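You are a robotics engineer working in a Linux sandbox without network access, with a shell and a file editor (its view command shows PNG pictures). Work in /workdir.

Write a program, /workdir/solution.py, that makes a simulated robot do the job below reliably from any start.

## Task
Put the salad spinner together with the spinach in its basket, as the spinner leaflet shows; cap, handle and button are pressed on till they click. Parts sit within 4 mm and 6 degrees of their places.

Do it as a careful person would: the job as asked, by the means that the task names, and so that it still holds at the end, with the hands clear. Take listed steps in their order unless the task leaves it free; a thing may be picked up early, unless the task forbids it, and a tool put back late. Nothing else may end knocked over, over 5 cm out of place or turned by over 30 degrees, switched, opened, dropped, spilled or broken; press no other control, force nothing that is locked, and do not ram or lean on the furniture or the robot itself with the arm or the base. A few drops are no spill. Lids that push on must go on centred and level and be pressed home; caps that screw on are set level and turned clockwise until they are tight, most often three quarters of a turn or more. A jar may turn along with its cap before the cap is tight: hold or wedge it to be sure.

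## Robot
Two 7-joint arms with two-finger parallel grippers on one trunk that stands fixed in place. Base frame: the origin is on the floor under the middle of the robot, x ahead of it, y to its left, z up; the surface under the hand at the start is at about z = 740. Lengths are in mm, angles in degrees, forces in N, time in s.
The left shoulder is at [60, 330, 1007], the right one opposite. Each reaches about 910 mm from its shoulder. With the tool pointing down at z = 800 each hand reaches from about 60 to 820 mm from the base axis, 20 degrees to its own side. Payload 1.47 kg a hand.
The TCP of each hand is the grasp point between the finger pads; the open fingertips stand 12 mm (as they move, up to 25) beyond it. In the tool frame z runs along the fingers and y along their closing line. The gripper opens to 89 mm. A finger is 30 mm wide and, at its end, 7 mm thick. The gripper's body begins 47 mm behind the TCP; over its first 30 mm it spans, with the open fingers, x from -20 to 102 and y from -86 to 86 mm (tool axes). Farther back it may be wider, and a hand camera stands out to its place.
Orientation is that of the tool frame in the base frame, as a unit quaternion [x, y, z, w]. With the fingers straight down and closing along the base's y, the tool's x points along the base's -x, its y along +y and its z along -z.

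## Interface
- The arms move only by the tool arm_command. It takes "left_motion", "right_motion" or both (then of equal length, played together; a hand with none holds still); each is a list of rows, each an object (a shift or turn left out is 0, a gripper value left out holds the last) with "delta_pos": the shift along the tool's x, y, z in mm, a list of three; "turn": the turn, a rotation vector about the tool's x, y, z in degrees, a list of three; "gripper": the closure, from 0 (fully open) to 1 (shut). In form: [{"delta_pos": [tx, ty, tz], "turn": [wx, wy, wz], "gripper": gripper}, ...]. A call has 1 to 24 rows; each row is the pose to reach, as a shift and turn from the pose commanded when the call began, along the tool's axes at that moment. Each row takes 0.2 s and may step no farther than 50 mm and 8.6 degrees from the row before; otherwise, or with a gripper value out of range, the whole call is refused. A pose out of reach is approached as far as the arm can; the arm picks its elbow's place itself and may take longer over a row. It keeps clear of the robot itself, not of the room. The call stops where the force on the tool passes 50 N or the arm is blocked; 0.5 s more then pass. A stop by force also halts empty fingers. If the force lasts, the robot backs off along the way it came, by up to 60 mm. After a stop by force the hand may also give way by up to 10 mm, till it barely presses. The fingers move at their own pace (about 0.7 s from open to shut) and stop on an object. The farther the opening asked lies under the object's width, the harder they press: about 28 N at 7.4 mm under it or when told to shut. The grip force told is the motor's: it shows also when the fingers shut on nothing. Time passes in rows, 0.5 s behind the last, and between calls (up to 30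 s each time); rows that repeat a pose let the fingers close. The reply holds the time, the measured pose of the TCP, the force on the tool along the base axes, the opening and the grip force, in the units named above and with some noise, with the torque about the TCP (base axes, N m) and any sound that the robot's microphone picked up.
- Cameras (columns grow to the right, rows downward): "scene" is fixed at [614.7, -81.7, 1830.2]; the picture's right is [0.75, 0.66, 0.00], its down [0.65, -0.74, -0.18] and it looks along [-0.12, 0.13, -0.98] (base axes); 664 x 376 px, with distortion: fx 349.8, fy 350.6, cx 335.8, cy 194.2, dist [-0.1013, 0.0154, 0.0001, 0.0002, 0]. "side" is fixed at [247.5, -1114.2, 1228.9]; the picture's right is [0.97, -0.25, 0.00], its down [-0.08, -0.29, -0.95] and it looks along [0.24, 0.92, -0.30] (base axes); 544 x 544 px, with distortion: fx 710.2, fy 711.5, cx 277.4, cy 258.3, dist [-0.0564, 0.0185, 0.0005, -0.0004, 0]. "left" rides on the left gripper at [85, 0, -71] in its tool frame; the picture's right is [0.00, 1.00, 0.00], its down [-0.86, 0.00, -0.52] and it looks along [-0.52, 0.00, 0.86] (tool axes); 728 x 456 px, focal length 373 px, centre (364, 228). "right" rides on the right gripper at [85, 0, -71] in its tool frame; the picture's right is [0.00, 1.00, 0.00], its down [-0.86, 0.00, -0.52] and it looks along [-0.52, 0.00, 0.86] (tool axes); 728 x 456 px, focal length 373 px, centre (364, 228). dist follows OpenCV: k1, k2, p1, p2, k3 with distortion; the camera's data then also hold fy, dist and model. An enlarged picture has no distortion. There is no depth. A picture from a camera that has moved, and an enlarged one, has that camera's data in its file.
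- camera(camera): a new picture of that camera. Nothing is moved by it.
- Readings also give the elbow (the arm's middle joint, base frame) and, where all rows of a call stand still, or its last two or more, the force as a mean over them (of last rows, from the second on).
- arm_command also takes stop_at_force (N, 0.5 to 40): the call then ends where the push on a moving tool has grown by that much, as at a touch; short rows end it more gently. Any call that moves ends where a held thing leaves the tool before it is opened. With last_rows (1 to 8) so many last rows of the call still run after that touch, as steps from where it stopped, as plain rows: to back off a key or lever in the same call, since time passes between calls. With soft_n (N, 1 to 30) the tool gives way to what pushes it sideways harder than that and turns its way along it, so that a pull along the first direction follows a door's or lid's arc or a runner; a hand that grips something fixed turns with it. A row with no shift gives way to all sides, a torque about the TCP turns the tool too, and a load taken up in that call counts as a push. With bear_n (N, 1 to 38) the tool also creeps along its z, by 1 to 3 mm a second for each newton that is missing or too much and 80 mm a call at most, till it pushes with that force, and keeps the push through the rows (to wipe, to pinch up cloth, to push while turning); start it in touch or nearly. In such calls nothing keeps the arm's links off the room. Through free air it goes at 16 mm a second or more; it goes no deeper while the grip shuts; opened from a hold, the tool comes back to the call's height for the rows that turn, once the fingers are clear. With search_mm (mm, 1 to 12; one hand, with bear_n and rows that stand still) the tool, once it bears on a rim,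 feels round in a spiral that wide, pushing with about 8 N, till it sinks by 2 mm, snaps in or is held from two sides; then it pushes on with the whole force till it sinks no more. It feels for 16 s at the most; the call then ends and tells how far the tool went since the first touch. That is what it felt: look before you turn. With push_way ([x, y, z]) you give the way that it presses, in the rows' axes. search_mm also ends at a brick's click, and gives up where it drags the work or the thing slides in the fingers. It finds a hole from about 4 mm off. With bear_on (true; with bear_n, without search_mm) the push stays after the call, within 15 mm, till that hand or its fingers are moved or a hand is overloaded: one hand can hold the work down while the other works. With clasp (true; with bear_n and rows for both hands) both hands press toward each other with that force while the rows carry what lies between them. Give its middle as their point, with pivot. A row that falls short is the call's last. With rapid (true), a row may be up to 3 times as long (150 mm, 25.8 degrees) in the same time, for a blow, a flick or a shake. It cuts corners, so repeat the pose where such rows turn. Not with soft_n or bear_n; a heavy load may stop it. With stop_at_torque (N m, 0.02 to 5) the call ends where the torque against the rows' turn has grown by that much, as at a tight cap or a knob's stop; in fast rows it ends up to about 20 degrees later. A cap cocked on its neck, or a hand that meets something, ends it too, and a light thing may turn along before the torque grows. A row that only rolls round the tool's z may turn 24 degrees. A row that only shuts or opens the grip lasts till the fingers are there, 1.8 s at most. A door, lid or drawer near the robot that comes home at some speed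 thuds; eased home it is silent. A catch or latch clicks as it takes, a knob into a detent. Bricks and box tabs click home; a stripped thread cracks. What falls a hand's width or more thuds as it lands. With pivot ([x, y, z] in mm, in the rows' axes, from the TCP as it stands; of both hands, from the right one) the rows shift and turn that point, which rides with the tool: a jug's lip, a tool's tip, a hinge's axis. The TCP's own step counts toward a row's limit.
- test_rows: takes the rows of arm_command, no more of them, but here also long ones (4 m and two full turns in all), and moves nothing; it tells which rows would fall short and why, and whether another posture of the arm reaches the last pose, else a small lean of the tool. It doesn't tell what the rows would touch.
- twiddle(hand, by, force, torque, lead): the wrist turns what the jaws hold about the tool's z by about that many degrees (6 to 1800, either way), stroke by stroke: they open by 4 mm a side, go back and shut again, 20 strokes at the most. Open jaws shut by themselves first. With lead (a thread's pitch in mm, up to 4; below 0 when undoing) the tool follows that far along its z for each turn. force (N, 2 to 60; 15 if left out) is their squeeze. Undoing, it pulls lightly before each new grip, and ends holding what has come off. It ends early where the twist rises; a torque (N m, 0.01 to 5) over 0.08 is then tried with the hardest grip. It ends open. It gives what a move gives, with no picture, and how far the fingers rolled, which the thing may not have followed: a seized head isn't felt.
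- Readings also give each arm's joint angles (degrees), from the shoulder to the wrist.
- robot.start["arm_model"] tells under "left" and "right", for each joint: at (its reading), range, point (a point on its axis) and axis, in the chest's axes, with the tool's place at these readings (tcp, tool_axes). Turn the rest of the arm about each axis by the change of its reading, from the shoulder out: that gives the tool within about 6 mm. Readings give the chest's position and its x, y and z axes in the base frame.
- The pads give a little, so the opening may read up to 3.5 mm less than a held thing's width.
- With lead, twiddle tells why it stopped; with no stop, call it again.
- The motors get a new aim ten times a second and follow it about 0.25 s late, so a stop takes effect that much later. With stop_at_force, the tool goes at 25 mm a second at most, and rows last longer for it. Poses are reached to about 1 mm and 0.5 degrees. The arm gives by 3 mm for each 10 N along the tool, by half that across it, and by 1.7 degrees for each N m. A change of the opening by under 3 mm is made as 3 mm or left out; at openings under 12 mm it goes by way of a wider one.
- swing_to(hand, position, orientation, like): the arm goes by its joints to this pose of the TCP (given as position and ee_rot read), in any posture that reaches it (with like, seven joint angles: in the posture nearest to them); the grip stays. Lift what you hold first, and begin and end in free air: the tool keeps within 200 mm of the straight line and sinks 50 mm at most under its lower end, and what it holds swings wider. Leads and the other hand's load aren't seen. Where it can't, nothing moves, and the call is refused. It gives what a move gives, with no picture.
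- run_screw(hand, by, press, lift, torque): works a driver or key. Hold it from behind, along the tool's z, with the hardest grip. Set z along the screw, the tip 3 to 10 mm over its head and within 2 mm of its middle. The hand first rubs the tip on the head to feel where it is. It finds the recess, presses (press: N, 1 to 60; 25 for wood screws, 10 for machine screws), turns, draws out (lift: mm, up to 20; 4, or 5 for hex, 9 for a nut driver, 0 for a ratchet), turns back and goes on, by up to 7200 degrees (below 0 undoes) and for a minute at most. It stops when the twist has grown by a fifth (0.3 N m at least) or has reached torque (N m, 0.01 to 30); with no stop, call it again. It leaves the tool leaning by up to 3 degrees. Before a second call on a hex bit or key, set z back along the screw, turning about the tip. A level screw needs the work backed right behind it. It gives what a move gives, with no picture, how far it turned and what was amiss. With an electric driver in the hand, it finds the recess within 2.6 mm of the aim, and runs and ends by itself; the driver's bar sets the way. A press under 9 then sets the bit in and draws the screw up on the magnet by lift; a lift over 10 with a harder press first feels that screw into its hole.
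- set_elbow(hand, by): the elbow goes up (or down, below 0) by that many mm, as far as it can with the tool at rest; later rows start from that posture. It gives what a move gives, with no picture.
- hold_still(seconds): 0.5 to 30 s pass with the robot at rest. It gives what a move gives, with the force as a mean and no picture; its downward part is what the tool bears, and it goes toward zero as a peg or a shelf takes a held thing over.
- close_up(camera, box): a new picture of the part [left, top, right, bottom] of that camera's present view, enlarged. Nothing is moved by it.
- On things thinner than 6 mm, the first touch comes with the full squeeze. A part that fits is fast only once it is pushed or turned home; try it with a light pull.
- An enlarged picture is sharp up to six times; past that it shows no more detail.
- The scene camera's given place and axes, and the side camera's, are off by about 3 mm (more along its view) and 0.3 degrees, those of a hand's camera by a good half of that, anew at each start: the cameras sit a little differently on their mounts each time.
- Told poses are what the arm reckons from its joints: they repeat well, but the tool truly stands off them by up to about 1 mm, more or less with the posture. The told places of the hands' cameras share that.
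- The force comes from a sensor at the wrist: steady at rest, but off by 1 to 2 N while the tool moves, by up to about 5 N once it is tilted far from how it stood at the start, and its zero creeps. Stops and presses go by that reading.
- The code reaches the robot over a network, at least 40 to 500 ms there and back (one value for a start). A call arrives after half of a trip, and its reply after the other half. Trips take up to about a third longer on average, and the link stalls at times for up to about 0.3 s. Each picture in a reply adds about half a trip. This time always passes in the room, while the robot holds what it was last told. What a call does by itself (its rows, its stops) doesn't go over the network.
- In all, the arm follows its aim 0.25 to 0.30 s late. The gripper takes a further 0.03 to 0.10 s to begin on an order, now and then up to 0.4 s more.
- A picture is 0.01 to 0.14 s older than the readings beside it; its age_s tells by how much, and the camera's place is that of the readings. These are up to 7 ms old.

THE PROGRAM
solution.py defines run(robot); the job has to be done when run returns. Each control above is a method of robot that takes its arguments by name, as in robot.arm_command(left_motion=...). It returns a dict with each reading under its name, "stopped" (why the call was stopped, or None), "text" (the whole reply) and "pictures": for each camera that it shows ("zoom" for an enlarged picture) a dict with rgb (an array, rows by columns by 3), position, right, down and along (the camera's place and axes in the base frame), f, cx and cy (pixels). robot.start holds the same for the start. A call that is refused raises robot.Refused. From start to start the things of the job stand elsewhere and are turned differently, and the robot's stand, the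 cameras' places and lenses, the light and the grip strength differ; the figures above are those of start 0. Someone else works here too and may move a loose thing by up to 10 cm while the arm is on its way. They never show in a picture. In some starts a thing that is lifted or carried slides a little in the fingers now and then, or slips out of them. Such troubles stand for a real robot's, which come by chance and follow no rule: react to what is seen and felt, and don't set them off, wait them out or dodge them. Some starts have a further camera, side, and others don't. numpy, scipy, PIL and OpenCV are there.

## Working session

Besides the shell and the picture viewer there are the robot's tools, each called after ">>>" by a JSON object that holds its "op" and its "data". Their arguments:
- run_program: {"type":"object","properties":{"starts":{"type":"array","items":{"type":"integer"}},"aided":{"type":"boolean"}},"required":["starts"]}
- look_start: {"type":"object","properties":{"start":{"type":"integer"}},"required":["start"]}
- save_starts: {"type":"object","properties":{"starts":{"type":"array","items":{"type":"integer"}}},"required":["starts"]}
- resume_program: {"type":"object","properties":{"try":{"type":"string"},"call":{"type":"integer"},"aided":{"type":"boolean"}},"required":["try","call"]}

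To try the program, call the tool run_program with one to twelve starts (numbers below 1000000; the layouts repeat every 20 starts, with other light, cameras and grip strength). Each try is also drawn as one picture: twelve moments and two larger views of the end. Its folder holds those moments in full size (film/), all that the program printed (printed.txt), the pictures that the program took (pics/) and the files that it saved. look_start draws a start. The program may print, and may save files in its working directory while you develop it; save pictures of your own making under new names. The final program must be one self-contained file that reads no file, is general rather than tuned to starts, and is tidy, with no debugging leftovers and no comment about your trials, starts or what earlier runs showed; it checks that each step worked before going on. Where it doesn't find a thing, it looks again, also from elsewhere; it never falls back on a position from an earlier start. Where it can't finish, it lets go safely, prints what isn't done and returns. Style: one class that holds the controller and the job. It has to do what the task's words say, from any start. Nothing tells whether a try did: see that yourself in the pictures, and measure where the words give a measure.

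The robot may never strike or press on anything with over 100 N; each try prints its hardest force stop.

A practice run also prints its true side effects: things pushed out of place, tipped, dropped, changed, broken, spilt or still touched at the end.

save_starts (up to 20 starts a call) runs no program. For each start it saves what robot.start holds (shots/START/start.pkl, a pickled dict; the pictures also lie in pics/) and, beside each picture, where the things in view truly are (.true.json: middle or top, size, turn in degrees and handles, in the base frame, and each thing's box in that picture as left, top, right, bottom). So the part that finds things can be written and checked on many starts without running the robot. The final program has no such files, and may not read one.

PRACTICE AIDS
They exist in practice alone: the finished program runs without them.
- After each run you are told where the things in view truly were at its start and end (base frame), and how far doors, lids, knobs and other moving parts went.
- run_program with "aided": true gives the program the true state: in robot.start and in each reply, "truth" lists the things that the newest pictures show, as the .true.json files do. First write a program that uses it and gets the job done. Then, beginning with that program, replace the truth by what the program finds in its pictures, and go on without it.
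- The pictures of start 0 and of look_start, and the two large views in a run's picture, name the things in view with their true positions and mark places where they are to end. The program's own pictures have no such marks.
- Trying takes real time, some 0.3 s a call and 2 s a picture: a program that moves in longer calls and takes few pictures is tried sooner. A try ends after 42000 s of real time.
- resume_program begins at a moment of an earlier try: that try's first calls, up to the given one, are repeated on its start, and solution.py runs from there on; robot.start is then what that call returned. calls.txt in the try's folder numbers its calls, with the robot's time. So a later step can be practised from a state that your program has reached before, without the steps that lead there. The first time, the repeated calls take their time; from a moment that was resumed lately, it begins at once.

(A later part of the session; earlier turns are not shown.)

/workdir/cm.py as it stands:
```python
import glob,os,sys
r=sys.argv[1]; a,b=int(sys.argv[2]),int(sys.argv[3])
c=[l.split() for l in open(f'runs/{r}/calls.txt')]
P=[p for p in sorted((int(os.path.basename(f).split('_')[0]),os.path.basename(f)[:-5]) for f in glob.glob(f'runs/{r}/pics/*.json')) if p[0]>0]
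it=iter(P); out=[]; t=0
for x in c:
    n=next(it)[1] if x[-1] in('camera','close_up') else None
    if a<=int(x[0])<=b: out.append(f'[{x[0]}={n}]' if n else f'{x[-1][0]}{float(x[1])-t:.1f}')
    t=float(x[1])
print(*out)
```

```bash
cd /workdir && sed -n 420,790p src/h_job.py
```

```text
    def crowding(self, but, opening):
        """A function that rates how close a hand at a pose comes to the things on the table."""
        heights, points = self.relief(but), hand_points(opening)
        layers = [(widened(heights, margin), cost) for margin, cost in ((0, 100), (2, 8), (6, 3), (12, 1))]
        return lambda pose: sum(cost for layer, cost in layers if sunk(layer, apply(pose, points)) > 0.5)

    def placings(self, thing, grip):
        """The ways to put a part, held in some way, on its seat, as (mm that it is let fall, tool pose)."""
        seats, falls = spun(self.seat_of(thing), range(0, 360, thing.part.period or 15)), [0]
        if thing.name == 'spinach':
            grip, falls = frame(Z * (thing.middle + apply(inverse(grip), thing.middle * Z)[2]), pointing(0)), [0, 26]
        return [(fall, shifted(seat @ grip, fall * Z)) for fall in falls for seat in seats]

    def lookout(self, thing, put):
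        """The pose near that for putting a part from which the hand's camera sees past the part onto its seat."""
        ahead = put[:3, 0] * [1, 1, 0] * (lean(put) > 130)
        return shifted(put, 40 * Z - ahead * (50 - (self.seat_of(thing) - put)[:3, 3] @ ahead))

    def rater(self, hand, thing, width):
        """A function that gives the cost of working at a tool pose with a part that is held where it is so wide."""
        crowding, other_hand, known = self.crowding(thing, width + 9), self.post(OTHER[hand]), {}

        def rate(pose):
            key = (np.round(pose, 2) + 0.0).tobytes()
            if key not in known:
                on_seat = thing.mark and apart(pose, self.seat_of(thing)) < 45
                above = self.lookout(thing, pose)[:3, 3] if on_seat else np.array([*pose[:2, 3], TABLE + 180])
                high = posture(self.shoulder[hand], above, pose[:3, 2])[0]
                room = gap(pose @ frame(-WRIST * Z), other_hand)[0]
                cost = self.effort(hand, pose) + 100 * (high > 646) + np.interp(room, [110, 130, 180], [100, 4, 0])
                known[key] = cost + (crowding(pose) if cost < 100 else 0)
            return known[key]
        return rate

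    def plan(self, hand, thing):
        """The best way to hold a part, for taking it as it lies and for putting it on its seat."""
        rate, options = self.rater(hand, thing, thing.width), []
        for pitch, grip in () if thing.name == 'wheel' and lean(thing.pose) > 45 else grips(thing):
            take = thing.pose @ grip
            slant = 180 - lean(take)
            if slant < 50 and rate(take) < 100:
                roll = wrist_roll(self.shoulder[hand], take)
                cost = min(fall + rate(put) + abs(wrist_roll(self.shoulder[hand], put) - roll) / 180
                           for fall, put in self.placings(thing, grip))
                cost += rate(take) + 6 * self.blind(thing, take) + thing.sag * abs(grip[1, 1])
                options.append((cost + slant / 3 + 8 * abs(take[2, 1]) + 3 * (pitch < -45), grip))
        cost, grip = min(options, key=lambda option: option[0], default=(100, None))
        if cost < 100:
            return Record(hand=hand, thing=thing, width=thing.width, grip=grip, rest=thing.pose, tries=2)
        return self.plan_righting(hand, thing)

    def plan_righting(self, hand, thing):
        """How to take a small part that lies badly, and how to set it down in the open: upright, or else lying."""
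        rate, options = cache(lambda width: self.rater(hand, thing, width)), []
        for cost, width, take in loose_grips(thing) if thing.part.radius < 35 else ():
            cost += rate(width)(take) + 6 * self.blind(thing, take) + (180 - lean(take)) / 15
            grip, points = inverse(thing.pose) @ take, hand_points(width + 9)
            for pitch in range(-24, 67, 6) if cost < 100 else ():
                rest = resting(thing.part, np.zeros(3), pointing(0, pitch) @ grip[:3, :3].T)
                if apply(rest @ grip, points)[:, 2].min() > 1:
                    options.append((cost + abs(pitch) / 15 + letting_go(thing.part, lean(rest)), width, grip, rest))
        heights = widened(self.relief(but=thing), thing.part.radius + 11)
        homes = [other.home for other in self.steps if other.seated and other.part.radius > 25
                 and heights[cells(other.home)] < RIM and (other.home[1] - self.bowl.pose[1, 3]) * SIDE[hand] > 0]
        for cost, width, grip, rest in sorted(options, key=lambda option: option[0])[:60] if homes else ():
            rest = min((upright(home, yaw) @ rest for home in homes for yaw in range(0, 360, 30)),
                       key=lambda pose: rate(width)(pose @ grip) + apart(pose, thing.pose) / 100)
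            if max(cost, rate(width)(rest @ grip)) < 100:
                return Record(hand=hand, thing=thing, width=width, grip=grip, rest=rest, tries=0)
        self.last_hand = OTHER[hand]
        raise RuntimeError(f'there is no way to take the {thing.name}')

    # ---- handling

    def check_hold(self):
        """Raise if the part that should be in the fingers is not. A slack grip is read a second time."""
        if self.held and self.squeeze(self.held.hand) < 0.6:
            self.state.update(self.robot.hold_still(seconds=1))
        if self.held and (self.squeeze(self.held.hand) < 0.6 or self.opening(self.held.hand) < 1.5):
            thing, self.held = self.held.thing, None
            raise RuntimeError(f'the {thing.name} has slipped out of the fingers')

    def grasp(self, hold):
        """Close the fingers on a part, on spinach only till it is felt. Returns whether the hold is as it should be."""
        if hold.thing.name != 'spinach':
            self.set_fingers(hold.hand, 0)
            return -4 < self.opening(hold.hand) - hold.width < 2.5 if hold.tries else self.opening(hold.hand) > 9
        for opening, enough in ((43.3, 2.5), (40, 2.5), (36.7, 1.2), (33.5, 1.2)):
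            self.command(hold.hand, [{'gripper': 1 - opening / WIDEST}] * 3)
            if self.squeeze(hold.hand) > enough:
                return True
        return False

    def hover(self, hand, thing):
        """Plan a hold, bring the open fingers just above the part, and measure it from there. Returns the hold."""
        for turn_known in (lean(thing.pose) < 30, True, True):
            hold = self.plan(hand, thing)
            goal, heights = thing.pose @ hold.grip, apply(thing.pose, thing.part.cloud)[:, 2]
            tips, foot = apply(goal, fingertip(hold.width) * Z), np.array([*middle_of(thing)[:2], heights.min()])
            self.travel(hand, shifted(goal, (heights.max() + 15 - tips[2]) * way_out(thing, goal)), hold.width + 9)
            if not (self.blind(thing, goal) or self.inspect(hand, thing, turn_known=turn_known)
                    or thing.taken and self.identify(hand, thing, foot)):
                break
            if gap(goal, thing.pose @ hold.grip)[1] < 12:
                return hold
        raise RuntimeError(f'the {thing.name} is no longer where it was')

    def take(self, hand, thing):
        hold = self.hover(hand, thing)
        goal = thing.pose @ hold.grip
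        under_rim = max(0, RIM + 0.5 - apply(goal, hand_points(hold.width))[:, 2].min())
        goal = shifted(goal, thing.by_rim * under_rim * Z)
        self.move(hand, shifted(goal, (self.tool(hand)[2, 3] - goal[2, 3] - 4) * way_out(thing, goal)), pace=4)
        unloaded = self.weight(hand)
        if self.feel(hand, goal) > max(3, under_rim + 0.5):
            self.give_up(goal, f'the fingers cannot get down to the {thing.name}')
        if self.state['stopped']:
            self.rise(hand, 1.2)
        if not self.grasp(hold):
            self.set_fingers(hand, max(hold.width, self.opening(hand)) + 9)
            raise RuntimeError(f'the fingers do not close well on the {thing.name}')
        if not thing.taken:
            thing.home = np.array([*thing.pose[:2, 3], TRAY])
        hold.grip, thing.taken, thing.clicked = inverse(thing.pose) @ self.tool(hand), True, False
        self.held, self.last_hand = hold, hand
        self.rise(hand, 8)
        thing.by_rim = under_rim > 0 and self.weight(hand) - unloaded > 1.4
        if thing.by_rim:
            self.feel(hand, goal)
            self.let_go()
            raise RuntimeError(f"the tray's rim is caught with the {thing.name}")
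        self.rise(hand, 12)

    def measure_hold(self):
        """See how the part sits in the fingers. Returns by how many mm or degrees it has slid or tilted."""
        hand, thing, before = self.held.hand, self.held.thing, self.held.thing.pose
        if thing.name == 'spinach':
            return 0
        part, axes = thing.part, self.tool(hand)[:3, :3]
        view = self.zoom(hand, middle_of(thing), part.radius + part.height / 3 + 12)
        spin = 4 * (thing.name != 'disc')
        pose, score = measure(view, part, [thing.pose], lattice(np.zeros(3), 4, 0.8, axes.T[:2]),
                              [2, 1, 1, 1, 2, spin], axes=axes, turn_known=thing.name != 'gear')
        if score < 0.55:
            pivot = frame(apply(thing.pose, [thing.at, 0, thing.middle]))
            turns = [*lattice(np.zeros(3), 9, 3, axes.T[:3 if spin else 2]), *lattice(np.zeros(3), 24, 3, axes.T[1:2])]
            guesses = [pivot @ frame(axes=turn(vector)) @ inverse(pivot) @ thing.pose for vector in turns]
            other, better = measure(view, part, guesses, lattice(np.zeros(3), 13, 1, axes.T[::2]),
                                    [2, 1, 2, 2, 3, spin], axes=axes)
            if better > score + 0.05:
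                pose, score = other, better
        if score > 0.3:
            thing.pose, self.held.grip = pose, inverse(pose) @ self.tool(hand)
        return max(apart(before, thing.pose), lean(inverse(before) @ thing.pose))

    def placing(self):
        hand, thing = self.held.hand, self.held.thing
        rate, now = self.rater(hand, thing, thing.width), self.tool(hand)
        return min(self.placings(thing, self.held.grip),
                   key=lambda way: way[0] + rate(way[1]) + gap(now, way[1])[1] / 60)[1]

    def sight_seat(self, hand, thing):
        """Measure a seat with the camera of the hand that holds its part. Returns whether it is seen."""
        base, mark = self.named[thing.base], thing.mark
        view = self.zoom(hand, apply(base.pose, mark.cloud.mean(0)), 48)
        pose, score = measure(view, mark, [base.pose], lattice(np.zeros(3), 6, 0.75),
                              [2, 2, 0.4, 0, 0, 5 * bool(mark.period)], self.covering(base), turn_known=False)
        if score > 0.35:
            base.pose = level(pose, base.pose, mark)
        return score > 0.35

    def put(self):
        hand, thing = self.held.hand, self.held.thing
        self.held.tries -= 1
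        for _ in range(4):
            put = self.placing()
            self.travel(hand, self.lookout(thing, put) if thing.mark else self.overhead(hand, [put])[0])
            if self.measure_hold() > 3:
                continue
            if thing.mark and self.sight_seat(hand, thing) or not self.watch_spinner(OTHER[hand]):
                break
        else:
            raise RuntimeError(f'the {thing.name} and its seat do not stay where they are')
        put = min((pose for _, pose in self.placings(thing, self.held.grip)), key=lambda pose: sum(gap(pose, put)))
        height = self.tool(hand)[2, 3] - put[2, 3]
        self.move(hand, shifted(put, (height - 3) * Z), pace=12)
        self.move(hand, shifted(put, (height - 8) * Z), pace=3)
        if height > 45 and self.feel(hand, shifted(put, 28 * Z), pace=5, force=5) > 4:
            raise RuntimeError(f'something is in the way of the {thing.name}')
        self.insert(hand, thing, put)
        self.let_go()

    def insert(self, hand, thing, put):
        """Lower a held part onto its seat; if it catches, let it slide in, then feel for the way in."""
        if thing.name == 'spinach':
            short, allowed = self.feel(hand, put, pace=2), 20
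        else:
            short, allowed = self.feel(hand, shifted(put, -6 * Z), pace=2) - 6, 3.5
            for enough, options in ((2.5, {'soft_n': 1}), (allowed, {'search_mm': 4}))[:2 - self.held.tries]:
                if short > enough:
                    self.bear(hand, 7, **options)
                    self.bear(hand, 1, soft_n=1)
                    self.check_hold()
                    short = self.tool(hand)[2, 3] - put[2, 3]
        if short > allowed:
            self.rise(hand, 25)
            raise RuntimeError(f'the {thing.name} does not go onto its seat')

    def let_go(self):
        hold, self.held = self.held, None
        self.set_fingers(hold.hand, hold.width + (6 if hold.thing.name == 'spinach' else 9))
        self.rise(hold.hand, 30)

    def set_down(self):
        """Set the held part down where it is to rest or, if the hand cannot get there, right below the hand."""
        hand, goal = self.held.hand, self.held.rest @ self.held.grip
        self.held.tries -= 1
        if self.held.tries > -3:
            self.travel(hand, shifted(goal, 20 * Z))
        else:
            goal = frame([*self.tool(hand)[:2, 3], TRAY], self.tool(hand)[:3, :3])
        self.feel(hand, shifted(goal, -10 * Z))
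        self.let_go()

    def confirm(self, hand, thing):
        """See whether a part sits on its seat, and count it to the spinner if it does. Returns whether it is seen."""
        if thing.name == 'spinach':
            return self.count_spinach(hand, thing)
        seat, part = self.seat_of(thing), thing.part
        thing.pose, thing.seated, last = seat, False, thing.pose
        self.look_at(hand, middle_of(thing), 190 + 1.3 * part.radius, slant=15)
        if not self.inspect(hand, thing, tilt=2, turn_known=False, enough=0.56 if part.radius > 35 else 0.4):
            thing.pose = last
            return False
        proud = thing.pose[2, 3] - seat[2, 3] + part.radius * np.radians(lean(thing.pose))
        twist = abs(wrap(bearing(thing.pose[:3, 0]) - bearing(seat[:3, 0]))) * (thing.name in ('lid', 'wheel'))
        if apart(thing.pose, seat) < 7 and proud < 4.2 and twist < 4:
            thing.pose = level(thing.pose, seat, part)
            if not thing.mark:
                self.move_spinner(shifted(self.bowl.pose, (thing.pose - self.bowl.pose)[:3, 3] * [1, 1, 0]))
            thing.seated = True
        return True

    def bunches_in_basket(self):
        return [thing for thing in self.steps if thing.name == 'spinach' and thing.seated]

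    def count_spinach(self, hand, thing):
        """See whether one more bunch hides the basket's floor, and note where the bunches lie."""
        basket = self.named['basket'].pose
        self.look_at(hand, basket[:3, 3], 300)
        hidden = hidden_floor(self.zoom(hand, basket[:3, 3], 65), basket)
        if len(hidden) > self.floor_hidden + 6:
            thing.seated, self.floor_hidden = True, len(hidden)
        for bunch in self.bunches_in_basket():
            if len(hidden):
                bunch.pose = upright(basket[:3, 3] + 33 * heading(hidden[0]) + 3 * Z)
                hidden = hidden[np.abs(wrap(hidden - hidden[0])) >= 60]
        return thing.seated

    def free_seat(self, hand):
        """The seat in the basket, within a hand's reach, that has the most room for a bunch of spinach."""
        basket = self.named['basket'].pose
        filled = [bearing((inverse(basket) @ bunch.pose)[:3, 3]) for bunch in self.bunches_in_basket()]

        def room(angle):
            stretch = posture(self.shoulder[hand], apply(basket, 31.5 * heading(angle) + 172 * Z), -Z)[0]
            return min([120, *np.abs(wrap(np.subtract(filled, angle)))]) - 10 * max(0, stretch - 641)
        return 31.5 * heading(max(range(0, 360, 5), key=room)) + 8 * Z

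    def gauge_base(self, thing):
        """Measure the part that is to carry a thing, with the hand that is going to bring it."""
        base, before = self.named[thing.base], self.named[thing.base].pose
        hand = self.hand_for(middle_of(thing) if thing.pose is not None else before[:3, 3])
        self.look_at(hand, middle_of(base), 190 + 1.5 * base.part.radius, slant=10)
        if self.inspect(hand, base, turn_known=False):
            base.pose = level(base.pose, before, base.part)
        else:
            self.watch_spinner(OTHER[hand])

    def fetch(self, thing):
        """Find a part and take it, unless it turns out to be on its seat."""
        fallen = thing.taken and (thing.pose is None or apart(thing.pose, self.bowl.pose) < 115 + thing.part.radius)
        hand = fallen and self.hand_for(self.bowl.pose[:3, 3])
        if fallen:
            self.watch_spinner(OTHER[hand], needed=False)
        if not (fallen and (self.confirm(hand, thing) or self.search_spinner(hand, thing))):
            if thing.name not in ('spinach', 'gear'):
                self.gauge_base(thing)
            hand = self.find(thing)
        if not thing.seated:
            if thing.name == 'spinach':
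                thing.seat = self.free_seat(hand)
            self.take(hand, thing)

    def assemble(self, thing):
        """Bring a part onto its seat, from wherever it is now."""
        self.at_work = thing
        if self.held and self.held.tries <= 0:
            self.set_down()
        if not self.held:
            self.fetch(thing)
        if self.held:
            if not self.held.tries:
                raise RuntimeError(f'the {thing.name} must first be set down in a better pose')
            self.put()
            self.confirm(self.last_hand, thing)
        if not thing.seated:
            raise RuntimeError(f'the {thing.name} is not seen on its seat')
        if thing.click and not thing.clicked:
            self.press(thing)

    def press(self, thing):
        """Press a part down with the shut fingers, harder and harder, till it clicks."""
        place = apply(thing.pose, thing.part.height * Z) + fingertip(0) * Z
        hand, goal = min(((hand, frame(place, pointing(yaw))) for hand in SIDE for yaw in range(0, 360, 30)),
                         key=lambda choice: self.detour(*choice) + 4 * (choice[0] != self.last_hand))
        self.park(OTHER[hand])
        self.travel(hand, shifted(goal, 20 * Z), 0)
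        self.move(hand, shifted(goal, 12 * Z), pace=3)
        if not 2 < self.feel(hand, shifted(goal, -6 * Z), pace=2) < 10:
            raise RuntimeError(f'the {thing.name} is not felt where it was seen')
        forces = []
        for force in (4, 8, 14, 20, 26, 32, 38):
            if not thing.clicked:
                self.bear(hand, force, soft_n=1)
                forces.append(force)
        for force in (*forces[-2::-1], 1):
            self.bear(hand, force, soft_n=1)
        self.rise(hand, 25)
        if not thing.clicked:
            raise RuntimeError(f'the {thing.name} does not click')

    # ---- the whole job

    def persist(self, action, *arguments):
        """Do something, and try again when there is trouble."""
        for tries_left in range(11, -1, -1):
            try:
                return action(*arguments)
            except RuntimeError as trouble:
                if not tries_left:
                    raise
                print(f'Trying again: {trouble}.')

    def withdraw(self):
        """Put back what is still held, and take the hands clear."""
        if self.held:
            self.set_down()
        if self.bowl.pose is not None:
            for hand in SIDE:
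                self.park(hand)

    def run(self):
        try:
            self.persist(self.survey)
            for thing in self.steps:
                self.persist(self.assemble, thing)
            print('The salad spinner is together.')
        except RuntimeError as trouble:
            missing = [thing.name for thing in self.steps if not thing.seated or thing.click and not thing.clicked]
            print(f'Stopped because {trouble}. Not yet in place:', ', '.join(missing))
        try:
            self.persist(self.withdraw)
        except RuntimeError as trouble:
            print(f'The hands may not be clear: {trouble}.')


def run(robot):
    SpinnerJob(robot).run()
```

View /workdir/v.png

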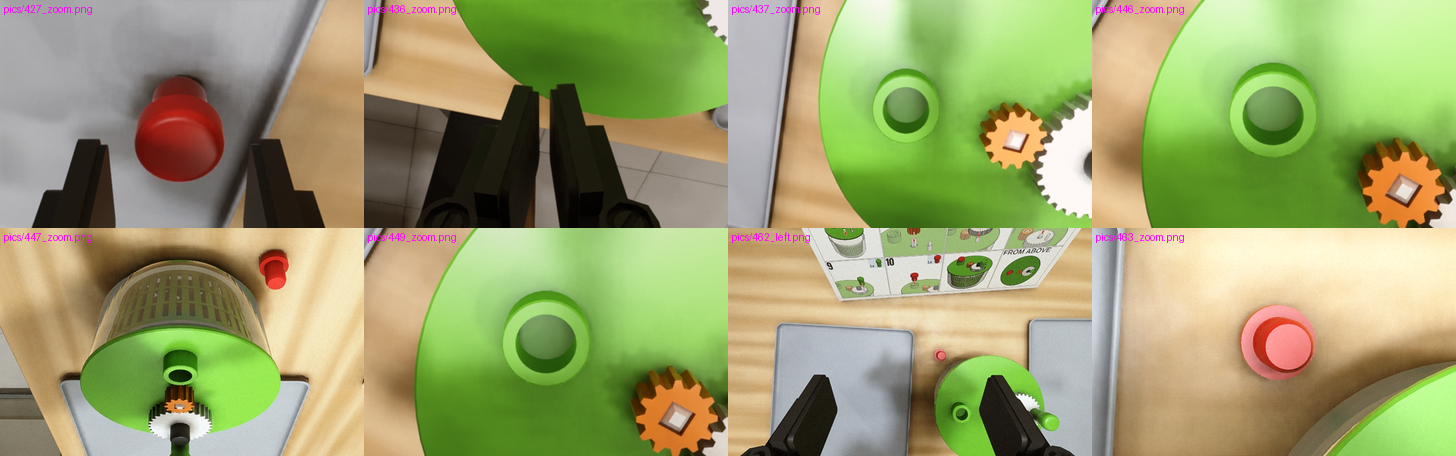

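```bash
cd /workdir && cat src/c_parts.py src/g_plan.py; python3 cm.py 052_start704 370 420
```

```text
# ---------------------------------------------------------------- the parts

def rounded(radius, top, fillet):
    """Profile of a rounded upper edge and of the top behind it."""
    return [*((radius + fillet * (np.cos(a) - 1), top + fillet * (np.sin(a) - 1))
              for a in np.linspace(0, np.pi / 2, 5)), (0, top)]


def toothed(teeth, tip, root, height):
    return loft([(0, 0), (tip, 0), (tip, height), (0, height)], cogs(teeth, root / tip, 0.9 / tip, 1.9 / tip))


def part(colour, hull, body, key=(), pitch=0, period=0, doubt=0):
    """colour and hull (corners of the outer profile) serve to spot it. body is its main piece, which repeats
    every pitch degrees; key holds the pieces that tell its turn, which repeats every period degrees and
    may be misread by doubt degrees in a view of the whole part."""
    points = np.vstack([piece.points for piece in (*body, *key)])
    return Record(colour=colour, hull=np.array(hull, float), body=body, key=list(key), shape=[*body, *key],
                  pitch=pitch, period=period, doubt=doubt,
                  radius=np.hypot(*points.T[:2]).max(), height=points[:, 2].max(),
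                  cloud=points[np.unique(np.round(points / 1.5), axis=0, return_index=True)[1]])


FINE = ring(96)
SOCKET, AXLE, CRANK = -50.0, 42.0, 21.0

PARTS = {
    'bowl': part('white', [(16, 4), (16, 8)], [
        loft([(0, 4), (16, 4), (16, 8), (5, 8), (5, 18.8), (1.5, 24), (0, 24)]),
        loft([(86, 94.5), (86, 95), (83.5, 95), (83.5, 94.5)], FINE)]),
    'basket': part('green', [(58, 0), (74, 72)], [
        loft([(5.7, 0), (58, 0), (73, 66), (74, 72), (71, 72), (55.5, 3), (10.5, 3), (10.5, 14.3), (5.7, 14.3),
              (5.7, 0)], FINE)]),
    'spinach': part('leaf', [(20, 8), (20, 30), (12, 40)], [loft([(0, 0), (14, 0), (20, 6), *rounded(20, 40, 8)])]),
    'disc': part('white', [(75, 6), (75, 8)], [
        loft([(0, 0), (67.4, 0), (69.3, 4), (69.3, 6), (75, 6), (75, 8), (12, 8), (12, 18), (7, 18), (7, 22),
              (6, 23), (0, 23)], FINE)], [
        loft([(4, 23), (4, 39), (2, 43), (0, 43)], SQUARE)], period=90, doubt=13),
    'lid': part('green', [(89, 6), (89, 10)], [
        loft([(7.8, 6), (79, 0), (81, 4), (81, 6), (89, 6), (89, 9), (88, 10), (7.8, 10), (7.8, 6)], FINE)], [
        loft([(16.5, 10), (14.5, 10), (14.5, 25.2), (13.7, 26), (9.5, 26), (9.5, 10)], at=(SOCKET, 0)),
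        loft([(7, 10), (5, 10), (5, 24), (3.5, 24), (3.5, 30.5), (2, 33), (0, 33)], at=(AXLE, 0))], period=360),
    'gear': part('orange', [(12, 0), (12, 16)], [toothed(12, 13, 10.4, 16)], [
        loft([(6.5, 16), (4.45, 16), (4.45, 0), (6.5, 0)], SQUARE, solid=False)], pitch=30, period=90),
    'wheel': part('white', [(29.5, 13)], [
        toothed(30, 30.7, 28.1, 13), loft([(7.5, 13), (5.5, 13), (5.5, 0)], solid=False)], [
        loft([(5.5, 13), (3.5, 13), (3.5, 24.4), (2, 27), (0, 27)], at=(CRANK, 0))], pitch=12, period=360),
    'cap': part('black', [(9.5, 0), (9.5, 14)], [loft([(0, 0), (9.5, 0), *rounded(9.5, 15, 2)])]),
    'handle': part('green', [(14, 6), (14, 18)], [
        loft([(0, 0), (9, 0), (9, 18.6), (11.5, 22.8), *rounded(11.5, 36, 4)])]),
    'button': part('red', [(9, 0), (13, 20), (13, 28)], [
        loft([(0, 0), (7, 0), (9, 2.7), (9, 20), (13, 20), *rounded(13, 30, 2.7)])]),
}
BOWL_FROM_ASIDE = part('white', [], [
    loft([(0, 0), (62, 0), (73, 10), (80, 32), (86, 95), (83.5, 95), (83.5, 94.5)], FINE, solid=False)])


# ------------------------------------------------------------------ the plan

TABLE, TRAY, RIM, LID_YAW = 740.0, 744.0, 752.0, -90.0
PITCHES = (0, 12, -12, 24, -24)


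def step(name, base, seat, width, low, middle, at=0.0, every=15, pitches=PITCHES, sag=0, mark=None, click=False):
    """A part and its seat in the frame of the part that carries it; mark is what shows that seat.

    The fingers take it where it is so wide, so far out along its x, between the heights low and middle
    and above; they may come at a yaw of every so many degrees and at the given pitches. sag is the
    cost of closing them along its y, about which its weight may turn it."""
    return Record(name=name, part=PARTS[name], base=base, seat=np.array(seat, float), width=width, low=low,
                  middle=middle, at=at, every=every, pitches=pitches, sag=sag, mark=mark, click=click,
                  pose=None, home=None, by_rim=False, taken=False, seated=False, clicked=False)


def leaflet_steps():
    shaft = part('white', [], PARTS['disc'].key, pitch=90, period=90)
    teeth = part('white', [], PARTS['wheel'].body, pitch=12, period=12)
    crank = part('white', [], PARTS['wheel'].shape)
    socket, axle = (part('green', [], [piece]) for piece in PARTS['lid'].key)
    return [
        step('basket', 'bowl', (0, 0, 8), 21, 3.8, 10, pitches=[0]),
        *(step('spinach', 'basket', (31.5, 0, 8), 40, 7.5, 20, pitches=(*PITCHES, 34, -34)) for _ in range(3)),
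        step('disc', 'basket', (0, 0, 66), 8, 25, 32, every=90),
        step('lid', 'disc', (0, 0, 15), 29, 11.5, 19, at=SOCKET, sag=50),
        step('gear', 'disc', (0, 0, 25), 24, 1.5, 9, mark=shaft),
        step('wheel', 'lid', (AXLE, 0, 10), 7, 14, 20, at=CRANK, mark=axle),
        step('cap', 'wheel', (0, 0, 15), 19, 1.5, 9, mark=teeth, click=True),
        step('handle', 'wheel', (CRANK, 0, 14), 23, 17.5, 27.5, mark=crank, click=True),
        step('button', 'lid', (SOCKET, 0, 12), 26, 16.5, 24, mark=socket, click=True)]


def grips(thing):
    """The ways to hold a part, as (pitch, tool pose in the part's frame). No pad reaches below thing.low."""
    room = thing.middle - thing.low
    tipped = round(lean(thing.pose)) * (lean(thing.pose) > 30)
    for pitch in sorted({side * tipped + pitch for pitch in thing.pitches for side in (1, 0, -1)}):
        c, s, _ = np.abs(heading(pitch))
        deep = min(room / (c + s), 7.5 if c > s else thing.width / 2 - 2.5)
        aside = np.sign(pitch) * np.clip(15.5 - (room - deep * c) / (s + 1e-9), 0, 13)
        for yaw in range(0, 360, thing.every):
            axes = pointing(yaw + 90, pitch)
            yield pitch, frame([thing.at, 0, thing.middle] + axes @ [aside, 0, deep - fingertip(thing.width)], axes)


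def way_out(thing, tool):
    """The shift, for each mm of height, that takes the open fingers off a part without brushing it."""
    way = thing.pose[:3, 2] if thing.part.radius > 35 else Z - tool[2, 1] * tool[:3, 1]
    return way / way[2]


def loose_grips(thing):
    """Ways to hold a small part however it lies, by its sides, its ends or askew, as (cost, width, tool pose)."""
    axis, height = thing.pose[:3, 2], thing.part.height
    girth, waist = (59, 6.5) if thing.name == 'wheel' else (thing.width, thing.middle)
    for yaw in bearing(axis) + np.arange(0, 360, 15):
        endwise = abs(pointing(yaw)[:, 1] @ axis)
        if thing.name == 'wheel' and endwise > 0.15:
            continue
        askew, middle = 0.15 < endwise < 0.96, waist if endwise < 0.3 else height / 2
        width = np.hypot(height, girth) if askew else height if endwise > 0.5 else girth
        for pitch, (aside, deep) in product(range(-36, 49, 12), [(0, 5), *product((11, -11), (5, 2))]):
            axes = pointing(yaw, pitch)
            place = apply(thing.pose, middle * Z) + axes @ [aside, 0, deep - fingertip(width)]
            yield 30 * askew + abs(aside) / 11 + 5 * (5 - deep), width, frame(place, axes)


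def letting_go(part, tilt):
    """The cost of letting a small part go at a tilt: it then stands, lies, stands on its head, or may do either."""
    steady = 66 if part.radius > 15 else 26
    return np.interp(tilt, [0, steady, steady + 1, 74, 75, 115, 116, 170, 180], [0, 8, 99, 99, 25, 30, 99, 99, 50])


def resting(part, place, axes):
    """The pose of a part that is turned in some way and rests with its middle over a place."""
    depth = -((part.cloud - part.height / 2 * Z) @ axes[2]).min()
    return frame(place + depth * Z - axes @ (part.height / 2 * Z), axes)


def tumbled(part, place):
    """The poses in which a part may rest at a place: those tipped over, and those upside down."""
    def height(tilt):
        return apply(resting(part, place, turn(tilt * Y)), part.height / 2 * Z)[2]

    if part.radius < 15:
        groups = [15, 30, min(range(72, 92, 2), key=height)], [180]
    else:
        groups = [8, 16, 24, 32, 40], [min(range(180, 220), key=height)]
    return [[resting(part, place, turn(yaw * Z) @ turn(tilt * Y))
             for tilt in tilts for yaw in range(0, 360, 10 if 20 < tilt < 180 else 30)] for tilts in groups]


def pose_near(view, part, place, others, may_lie):
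    """The pose and edge score of a part that rests near a place, upright or else in any way."""
    pose, score = measure(view, part, [upright(place)], lattice(np.zeros(3), 4, 1),
                          [2, 2, 1, 0.3, 0.3, 5 * bool(part.period)], others, turn_known=False)
    for guesses in tumbled(part, place) if may_lie or score < 0.52 else ():
        other, rival = measure(view, part, guesses, lattice(np.zeros(3), 7, 1), [2, 2, 2, 3, 3, 8], others,
                               turn_known=False)
        if rival - 0.07 > score:
            pose, score = other, rival - 0.07
    return pose, score


def pose_among(view, part, guesses, others):
    """The best pose and edge score that can be had from some rough guesses."""
    poses = [fit(view, part.body, guess, [8, 8, 12, 8, 8, 0], others, reach=7) for guess in guesses]
    return max((measure(view, part, [pose], np.zeros((1, 3)), [3, 3, 5, 4, 4, 5 * bool(part.period)], others,
                        turn_known=False) for pose in poses), key=lambda found: found[1])


def level(pose, expected, part):
    """A part's measured pose, set upright at the expected height, with that of its like turns which is nearest
    to the expected one. A turn that is too small to be told for sure is left out."""
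    yaw = bearing(expected[:3, 0])
    twist = wrap(bearing(pose[:3, 0]) - yaw, part.period) if part.period else 0
    return upright([*pose[:2, 3], expected[2, 3]], yaw + twist * (abs(twist) > part.doubt))


def middle_of(thing):
    return apply(thing.pose, thing.part.height / 2 * Z)


CELL, AREA = 2.0, np.array([600, 900])


def cells(points):
    """Where points fall in a map of heights that covers the table."""
    return tuple(np.clip(np.round(points[..., :2] / CELL + [0, AREA[1] / 2]).astype(int), 0, AREA - 1).T)


def widened(heights, margin):
    size = 2 * round(margin / CELL) + 1
    return cv2.dilate(heights, cv2.getStructuringElement(cv2.MORPH_ELLIPSE, (size, size)))


def perches(view, part, heights, centre):
    """The poses in which a large part, resting at any slant on a map of heights, stands out best in a view."""
    heights, found = widened(heights, 4), []
    coarse = part.cloud[np.unique(np.round(part.cloud / [10, 10, 200]), axis=0, return_index=True)[1]]
    for slant in [0 * X, *(tilt * heading(yaw) for tilt in range(12, 61, 12) for yaw in range(0, 360, 24))]:
        axes, feet = turn(slant), lattice(centre, 100 + part.radius, 6)
        points = coarse @ axes.T
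        feet[:, 2] = (heights[cells(feet[:, None] + points)].T - points[:, 2]).max(1)
        scores = stand_out(view, part, feet, axes)
        found.append((scores.max(), frame(feet[scores.argmax()], axes)))
    return [pose for _, pose in sorted(found, key=lambda perch: -perch[0])[:5]]


def sunk(heights, points):
    """How deep the deepest of some points lies in a map of heights."""
    return (heights[cells(points)] - points[:, 2]).max()
a1.2 a2.8 a1.4 [373=420_zoom] a4.4 [375=422_right] [376=423_zoom] a2.6 a1.2 a5.0 [380=427_zoom] a1.2 a2.6 a1.0 a0.8 a1.0 a0.9 a4.5 [388=436_zoom] [389=437_zoom] a1.8 a1.0 a4.6 a1.0 a1.4 a1.2 a1.6 a1.2 [398=446_zoom] [399=447_zoom] a1.1 [401=449_zoom] a1.3 [403=451_right] [404=452_zoom] a3.1 [406=454_right] a2.2 [408=457_zoom] a3.2 [410=459_right] a4.9 a3.5 [413=462_left] [414=463_zoom] a4.8 [416=465_zoom] a3.0 [418=467_zoom] a1.8 [420=469_left]
```

```bash
cd /workdir; ls runs/052_start704; cat runs/052_start704/pics/436_zoom.json; cat plans.py; cat src/f_arm.py; ls runs/052_start704/*.json runs/052_start704/*.txt
```

```text
calls.txt
film
film.png
pics
printed.txt
solution.py
{"position": [676.5, 36.5, 991.8], "right": [0.2558, -0.9667, 0.0008], "down": [-0.8287, -0.2189, 0.5151], "along": [-0.4978, -0.1325, -0.8572], "f": 826.2, "cx": 358.5, "cy": 79.7, "age_s": 0.11}# offline: plan every part on every layout from the truth
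import sys,glob,pickle,json,time
from dev import *
class R: pass
def job_for(d):
    r=R(); r.start=pickle.load(open(d+'/start.pkl','rb')); j=SpinnerJob(r); T={}
    for f in glob.glob(d+'/pics/*.true.json')+glob.glob(d+'/*.true.json'):
        q=json.load(open(f)); q=q if isinstance(q,list) else q.get('things',q)
        for t in q: T[t['name'],tuple(t['centre'])]=t
    T=list(T.values())
    b=[t for t in T if t['name'].endswith('bowl')][0]; j.bowl.pose=upright([*b['centre'][:2],TABLE],-90)
    for s in j.steps:
        c=[t for t in T if t['name'].endswith(s.name)]
        if not c: continue
        t=c[0]; T.remove(t); p=np.array([*t['centre'][:2],TRAY])
        s.pose=resting(s.part,p,turn(t['yaw']*7*Z)@turn(84*Y)) if s.name=='handle' else upright(p,t['yaw'])
        s.home=p
    j.fence()
    return j
if __name__=='__main__':
  for d in sorted(glob.glob('shots/*'))[int(sys.argv[1]):int(sys.argv[2])]:
    j=job_for(d); out=[]; k=0; t0=time.time()
    for s in j.steps:
        if s.name=='spinach': s.seat=31.5*heading(120*k)+8*Z; k+=1
        if s.pose is not None:
            hand='left' if s.name in('basket','spinach','disc') else 'right'
            try:
                h=j.plan(hand,s); g=h.grip; rate=j.rater(hand,s,s.width)
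                out.append('%s%s %.0f/%.0f+%.0f'%(s.name[:3],'' if h.tries else ' RIGHTING',180-lean(s.pose@g),rate(s.pose@g),min(f+rate(p) for f,p in j.placings(s,g))))
            except RuntimeError: out.append(s.name+' FAIL')
        s.pose=j.seat_of(s); s.seated=True
    print(d[6:],j.bowl.pose[:2,3],*out,'%.0fs'%(time.time()-t0),flush=True)


# ------------------------------------------------------------ arms and hands

SIDE = {'left': 1, 'right': -1}
OTHER = {'left': 'right', 'right': 'left'}
WIDEST, WRIST = 88.8, 247.0
PLAIN_POSTURE = [20, -25, 0, 130, 0, 70, 0]
OUT_OF_REACH = 'out of reach'


def pointing(yaw, pitch=0.0):
    """Tool axes: fingers down and camera opposite the yaw, then pitched towards the camera's side."""
    return turn(yaw * Z) @ np.diag([-1.0, 1.0, -1.0]) @ turn(pitch * Y)


def looking(target, distance, yaw, slant):
    """The tool pose whose camera has the target in its middle, slanted so far from the vertical."""
    axes = pointing(yaw, LENS_SLANT - slant)
    return frame(target - axes @ apply(LENS, distance * Z), axes)


def hand_boxes(opening):
    """The half of a hand on the tool's +y side as boxes (low corner, high corner)."""
    knuckle = 53 + 0.42 * opening
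    return np.vstack([finger_boxes(opening), [
        [[-14, 0, -43], [14, knuckle - 11, -34]], [[-14, 0, -75], [14, knuckle, -43]],
        [[-23, 0, -150], [23, 53, -46]], [[-45, 0, -290], [45, 45, -130]],
        [[72, 0, -104], [112, 24, -63]], [[0, 0, -150], [80, 12, -90]], [[-56, 0, -122], [0, 24, -80]]]])


def hand_points(opening):
    """Points all over a hand's surface, in the tool frame."""
    points = []
    for low, high in hand_boxes(opening):
        counts = np.ceil((high - low) / (3 if high[2] > -20 else 7)).astype(int)
        index = np.indices(counts + 1).reshape(3, -1).T
        points.append((low + index / counts * (high - low))[((index == 0) | (index == counts)).any(1)])
    return np.vstack([half * [1, side, 1] for half in points for side in (1, -1)])


def posture(shoulder, place, along):
    """With the TCP at a place and the fingers along a direction: how far the arm is stretched, where the
    tool's x points when the last joint is in the middle of its range, and how far the wrist is bent."""
    line = place - WRIST * along - shoulder
    across = line - (line @ along) * along
    line = line - 76 * unit(across)
    stretch = np.linalg.norm(line)
    bend = np.degrees(np.arccos(np.clip((stretch ** 2 + 351 ** 2 - 298 ** 2) / (702 * stretch), -1, 1))) + 13
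    forearm = turn(bend * unit(np.cross(Z, line))) @ unit(line)
    return stretch, unit(forearm - (forearm @ along) * along), np.degrees(np.arccos(forearm @ along))


def wrist_roll(shoulder, pose):
    middle = posture(shoulder, pose[:3, 3], pose[:3, 2])[1]
    return np.degrees(np.arctan2(-middle @ pose[:3, 1], middle @ pose[:3, 0]))


def rolled(shoulder, place, along, roll):
    middle = posture(shoulder, place, along)[1]
    return frame(place, np.stack([middle, np.cross(along, middle), along], 1) @ turn(roll * Z))


def strain(shoulder, pose):
    """How awkward a pose is for an arm: 0 if it is easy, 100 or more if it is not to be had."""
    stretch, _, bend = posture(shoulder, pose[:3, 3], pose[:3, 2])
    return (np.interp(stretch, [150, 190, 590, 634, 640], [100, 0, 0, 5, 100])
            + np.interp(abs(wrist_roll(shoulder, pose)), [135, 162, 170], [0, 3, 100])
            + np.interp(bend, [6, 12, 22], [100, 10, 0]))


def gap(a, b):
    """Distance and angle between two poses."""
    return np.linalg.norm((b - a)[:3, 3]), np.linalg.norm(turn_of(inverse(a) @ b))


def between(a, b, share):
    return frame(a[:3, 3] + share * (b - a)[:3, 3], a[:3, :3] @ turn(share * turn_of(inverse(a) @ b)))


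def ramped(poses, slope=2.0):
    """A level path, raised so that it never sinks and climbs no steeper than a slope."""
    places = np.array([pose[:3, 3] for pose in poses])
    distances = np.linalg.norm(places[:, None, :2] - places[:, :2], axis=2)
    heights = np.maximum.accumulate((places[:, 2] - slope * distances).max(1))
    return [shifted(pose, (height - pose[2, 3]) * Z) for pose, height in zip(poses, heights)]


def in_steps(poses, shift, angle=7.5):
    """The path through some poses, cut into equal steps no longer than shift and angle."""
    length = np.cumsum([0] + [1e-6 + max(np.divide(gap(a, b), (shift, angle))) for a, b in zip(poses, poses[1:])])
    count = int(np.ceil(length[-1]))
    marks = np.interp(np.arange(1, count + 1) / count * length[-1], length, np.arange(len(poses)) * (1 - 1e-9))
    return [between(poses[int(m)], poses[int(m) + 1], m % 1) for m in marks]
runs/052_start704/calls.txt
runs/052_start704/printed.txtls: cannot access 'runs/052_start704/*.json': No such file or directory
```

```bash
cd /workdir && cat sm.sh; ls tails; cat tails/log.py; cat tails/drop.py
```

```text
#!/bin/bash
# sm.sh run : summary of drops, troubles and results
grep -nE "^(DROP|DONE|PRINT)" runs/$1*/log.txt | sed -E 's/runs.[0-9]+_start//; s/.?log.txt//; s/PRINT Trying again: //; s/ row [0-9]+ [0-9]+ from \[[^]]*\]//; s/ z [0-9.]+ err.*true//; s/\.0//g; s/DONE True/OK/; s/'"'"'//g' | grep -vE "lost\.|slipped out$2" | uniq -c -f1 | sed -E 's/^ +1 //; s/^ +//' | cut -c1-150
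big.py
close.py
collect.py
drop.py
elbow.py
flip.py
log.py
rim.py
twist.py
wheel.py


# ---- development logging
import pickle,sys,time,traceback
np.set_printoptions(precision=1,suppress=True,linewidth=200)
_L=open('log.txt','w',buffering=1); _D=Record(k=0,truth=[],job=None,calls=0)
def log(*a): _print(*a,file=_L)
_print=print
def print(*a): _print(*a); log('PRINT',*a)
def _kind(part): return 'bowl' if part is BOWL_FROM_ASIDE else [k for k,p in PARTS.items() if p is part or any(part.shape[0] is b for b in p.shape)][0]
def _err(kind,pose):
    h=PARTS[kind].height; c=apply(pose,h/2*Z); T=[t for t in _D.truth if t['name'].endswith(kind)]
    if not T: return 'at %s lean %.1f yaw %.1f'%(pose[:3,3],lean(pose),bearing(pose[:3,0]))
    t=min(T,key=lambda t:np.linalg.norm(t['centre']-c)); p=PARTS[kind].period
    if kind=='bowl': c=apply(pose,47.5*Z)
    return 'z %.1f err %s yaw %.1f lean %.1f/%s true %s'%(pose[2,3],c-t['centre'],wrap(bearing(pose[:3,0])-t['yaw'],p) if p else 0,lean(pose),t['tilt'],t['centre'])
def _caller(n=2): return sys._getframe(n).f_code.co_name
_measure=measure
def measure(view,part,*a,**k):
    pose,s=_measure(view,part,*a,**k)
    log('  MEASURE',_caller(),_caller(3),_kind(part),'#%d'%view.k,'score %.2f'%s,_err(_kind(part),pose))
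    pickle.dump((_kind(part),pose,a,{q:v for q,v in k.items()}) if 0 else (_kind(part),pose),open('v%03d.fit'%view.k,'wb'))
    return pose,s
_spots=spots
def spots(view,part,centre,reach,most=4):
    r=_spots(view,part,centre,reach,most)
    log('  SPOTS',_caller(),_kind(part),'#%d'%view.k,reach,*['%.2f@%d,%d'%(s,*p[:2]) for s,p in r[:5]], _err('spinach',upright(r[0][1])) if r and part is PARTS['spinach'] and most==1 else '')
    return r
_make_view=make_view
def make_view(picture,tool,opening,**k):
    v=_make_view(picture,tool,opening,**k); _D.k+=1; v.k=_D.k
    j=_D.job
    pickle.dump(dict(picture,rgb=cv2.imencode('.jpg',picture['rgb'],[cv2.IMWRITE_JPEG_QUALITY,98,cv2.IMWRITE_JPEG_SAMPLING_FACTOR,cv2.IMWRITE_JPEG_SAMPLING_FACTOR_444])[1],tool=tool,opening=opening,lens=k,truth=_D.truth,
        poses=[(t.name,t.pose,t.seated) for t in j.things],why=(_caller(3),_caller(4))),open('v%03d.pkl'%v.k,'wb'))
    return v
class _Robot:
    def __init__(s,r): s.r=r; s.start=r.start; s.Refused=r.Refused
    def __getattr__(s,n):
        f=getattr(s.r,n)
        def call(**k):
            r=f(**k); _D.calls+=1
            if r.get('truth'): _D.truth=r['truth']
            if n=='arm_command':
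                h=[q for q in k if q.endswith('_motion')][0][:-7]; rows=k[h+'_motion']
                extra=['TOUCH' if 'as much as was asked' in l else l[:300] for l in r['text'].split('\n') if not l.startswith(('left_','right_','time','chest','left joints','right joints'))]
                st=[x.name for x in traceback.extract_stack()[-7:-2] if x.name not in('follow','persist','run','move','assemble','cross')]
                T=frame(r[h+'_position'],Rotation.from_quat(r[h+'_ee_rot']).as_matrix())
                log(_D.calls,'%.0fs'%r['time'],h[0],'/'.join(st),len(rows),np.array(r[h+'_position']),'yaw %.0f lean %.0f'%(wrap(bearing(T[:3,1])-90),180-lean(T)),'F',np.array(r[h+'_contact_force']),'o',r[h+'_opening'],r[h+'_grip_force'],'J',*np.round(r[h+'_joint angles']).astype(int).tolist(),*['%s=%s'%(q,v) for q,v in k.items() if q in('bear_n','search_mm')],extra or '')
            elif n=='swing_to': log(_D.calls,'SWING',k['hand'],r[k['hand']+'_joint angles'],r['stopped'])
            return r
        return call
def _wrap(name,after):
    f=getattr(SpinnerJob,name)
    def g(self,*a,**k):
        r=f(self,*a,**k); after(self,r,*a,**k); return r
    g.__code__=g.__code__.replace(co_name='run'); setattr(SpinnerJob,name,g)
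_wrap('sight_seat',lambda s,r,hand,t: log('  SEAT',t.name,'#%d'%_D.k,r,_err(t.base,s.named[t.base].pose)))
_wrap('confirm',lambda s,r,hand,t: log('DONE' if t.seated else 'NOTDONE',r,t.name,_err(t.name,t.pose)))
_sb=hidden_floor
def hidden_floor(view,b):
    r=_sb(view,b); log('  BEARINGS','#%d'%view.k,[len(r),*r[:1].tolist()],[(round(bearing(np.array(t['centre'])-b[:3,3]))%360,t['centre'][2],t['tilt']) for t in _D.truth if 'spinach' in t['name']]); return r
def run(robot):
    _D.job=j=SpinnerJob(_Robot(robot)); t0=time.process_time()
    try: j.run()
    except Exception: print(traceback.format_exc()[-900:])
    log('cpu',time.process_time()-t0,'calls',_D.calls)

# ---- development: drops made on purpose, to practise the recovery
DROPS={'gear':2,'wheel':1,'cap':2,'handle':2,'button':2}
SKIP_SPINACH=3
_follow=SpinnerJob.follow; _run=run
def follow(self,hand,path,pace,**o):
    t=self.load(hand)
    if t and pace==25 and self.held.tries==1 and DROPS.get(t.name,0)>0 and gap(self.tool(hand),path[-1])[0]>100:
        DROPS[t.name]-=1
        path=in_steps([self.tool(hand),*path],pace)[:24]; k=_D.rng.integers(max(1,len(path)//2),len(path))
        rows=[{'delta_pos':s[:3,3].tolist(),'turn':turn_of(s).tolist()} for s in [inverse(self.tool(hand))@p for p in path[:k+2]]]
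        for r in rows[k:]: r['gripper']=1-(t.width+12)/WIDEST
        at=(path[k]@inverse(self.held.grip))[:3,3]
        self.command(hand,rows); self.robot.hold_still(seconds=2)
        self.robot.camera(camera='scene')
        T=[q for q in _D.truth if q['name'].endswith(t.name)]
        log('DROP',t.name,'row',k,len(path),'from',at,'r %.0f'%np.linalg.norm((at-self.bowl.pose[:3,3])[:2]),[(q['centre'],'tilt',q['tilt'],'r %.0f'%np.linalg.norm((q['centre']-self.bowl.pose[:3,3])[:2])) for q in T])
        self.check_hold()
    return _follow(self,hand,path,pace,**o)
SpinnerJob.follow=follow
def run(robot):
    _D.job=j=SpinnerJob(_Robot(robot)); _D.rng=np.random.default_rng(int(robot.start['pictures']['scene']['rgb'].sum())); t0=time.process_time()
    _a=j.assemble; j.assemble=lambda t: None if any(t is s for s in j.steps[1:1+SKIP_SPINACH]) else _a(t)
    _p=j.persist; _f=j.find; lost=[]
    def find(t):
        if lost.count(t.name)>1: raise RuntimeError('lost')
        try: return _f(t)
        except RuntimeError as e:
            if 'not to be seen' in str(e): lost.append(t.name)
            raise
    j.find=find
    def persist(action,*a):
        try: return _p(action,*a)
        except RuntimeError as e:
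            if not a or a[0].name not in ('gear','cap','handle','button','spinach'): raise
            log('PRINT GAVE UP',a[0].name,e)
            if j.held: j.set_down()
            if a[0].pose[2,3]>800 and not a[0].seated: a[0].pose=None
    j.persist=persist
    try: j.run()
    except Exception: print(traceback.format_exc()[-900:])
    log('cpu',time.process_time()-t0,'calls',_D.calls)
```

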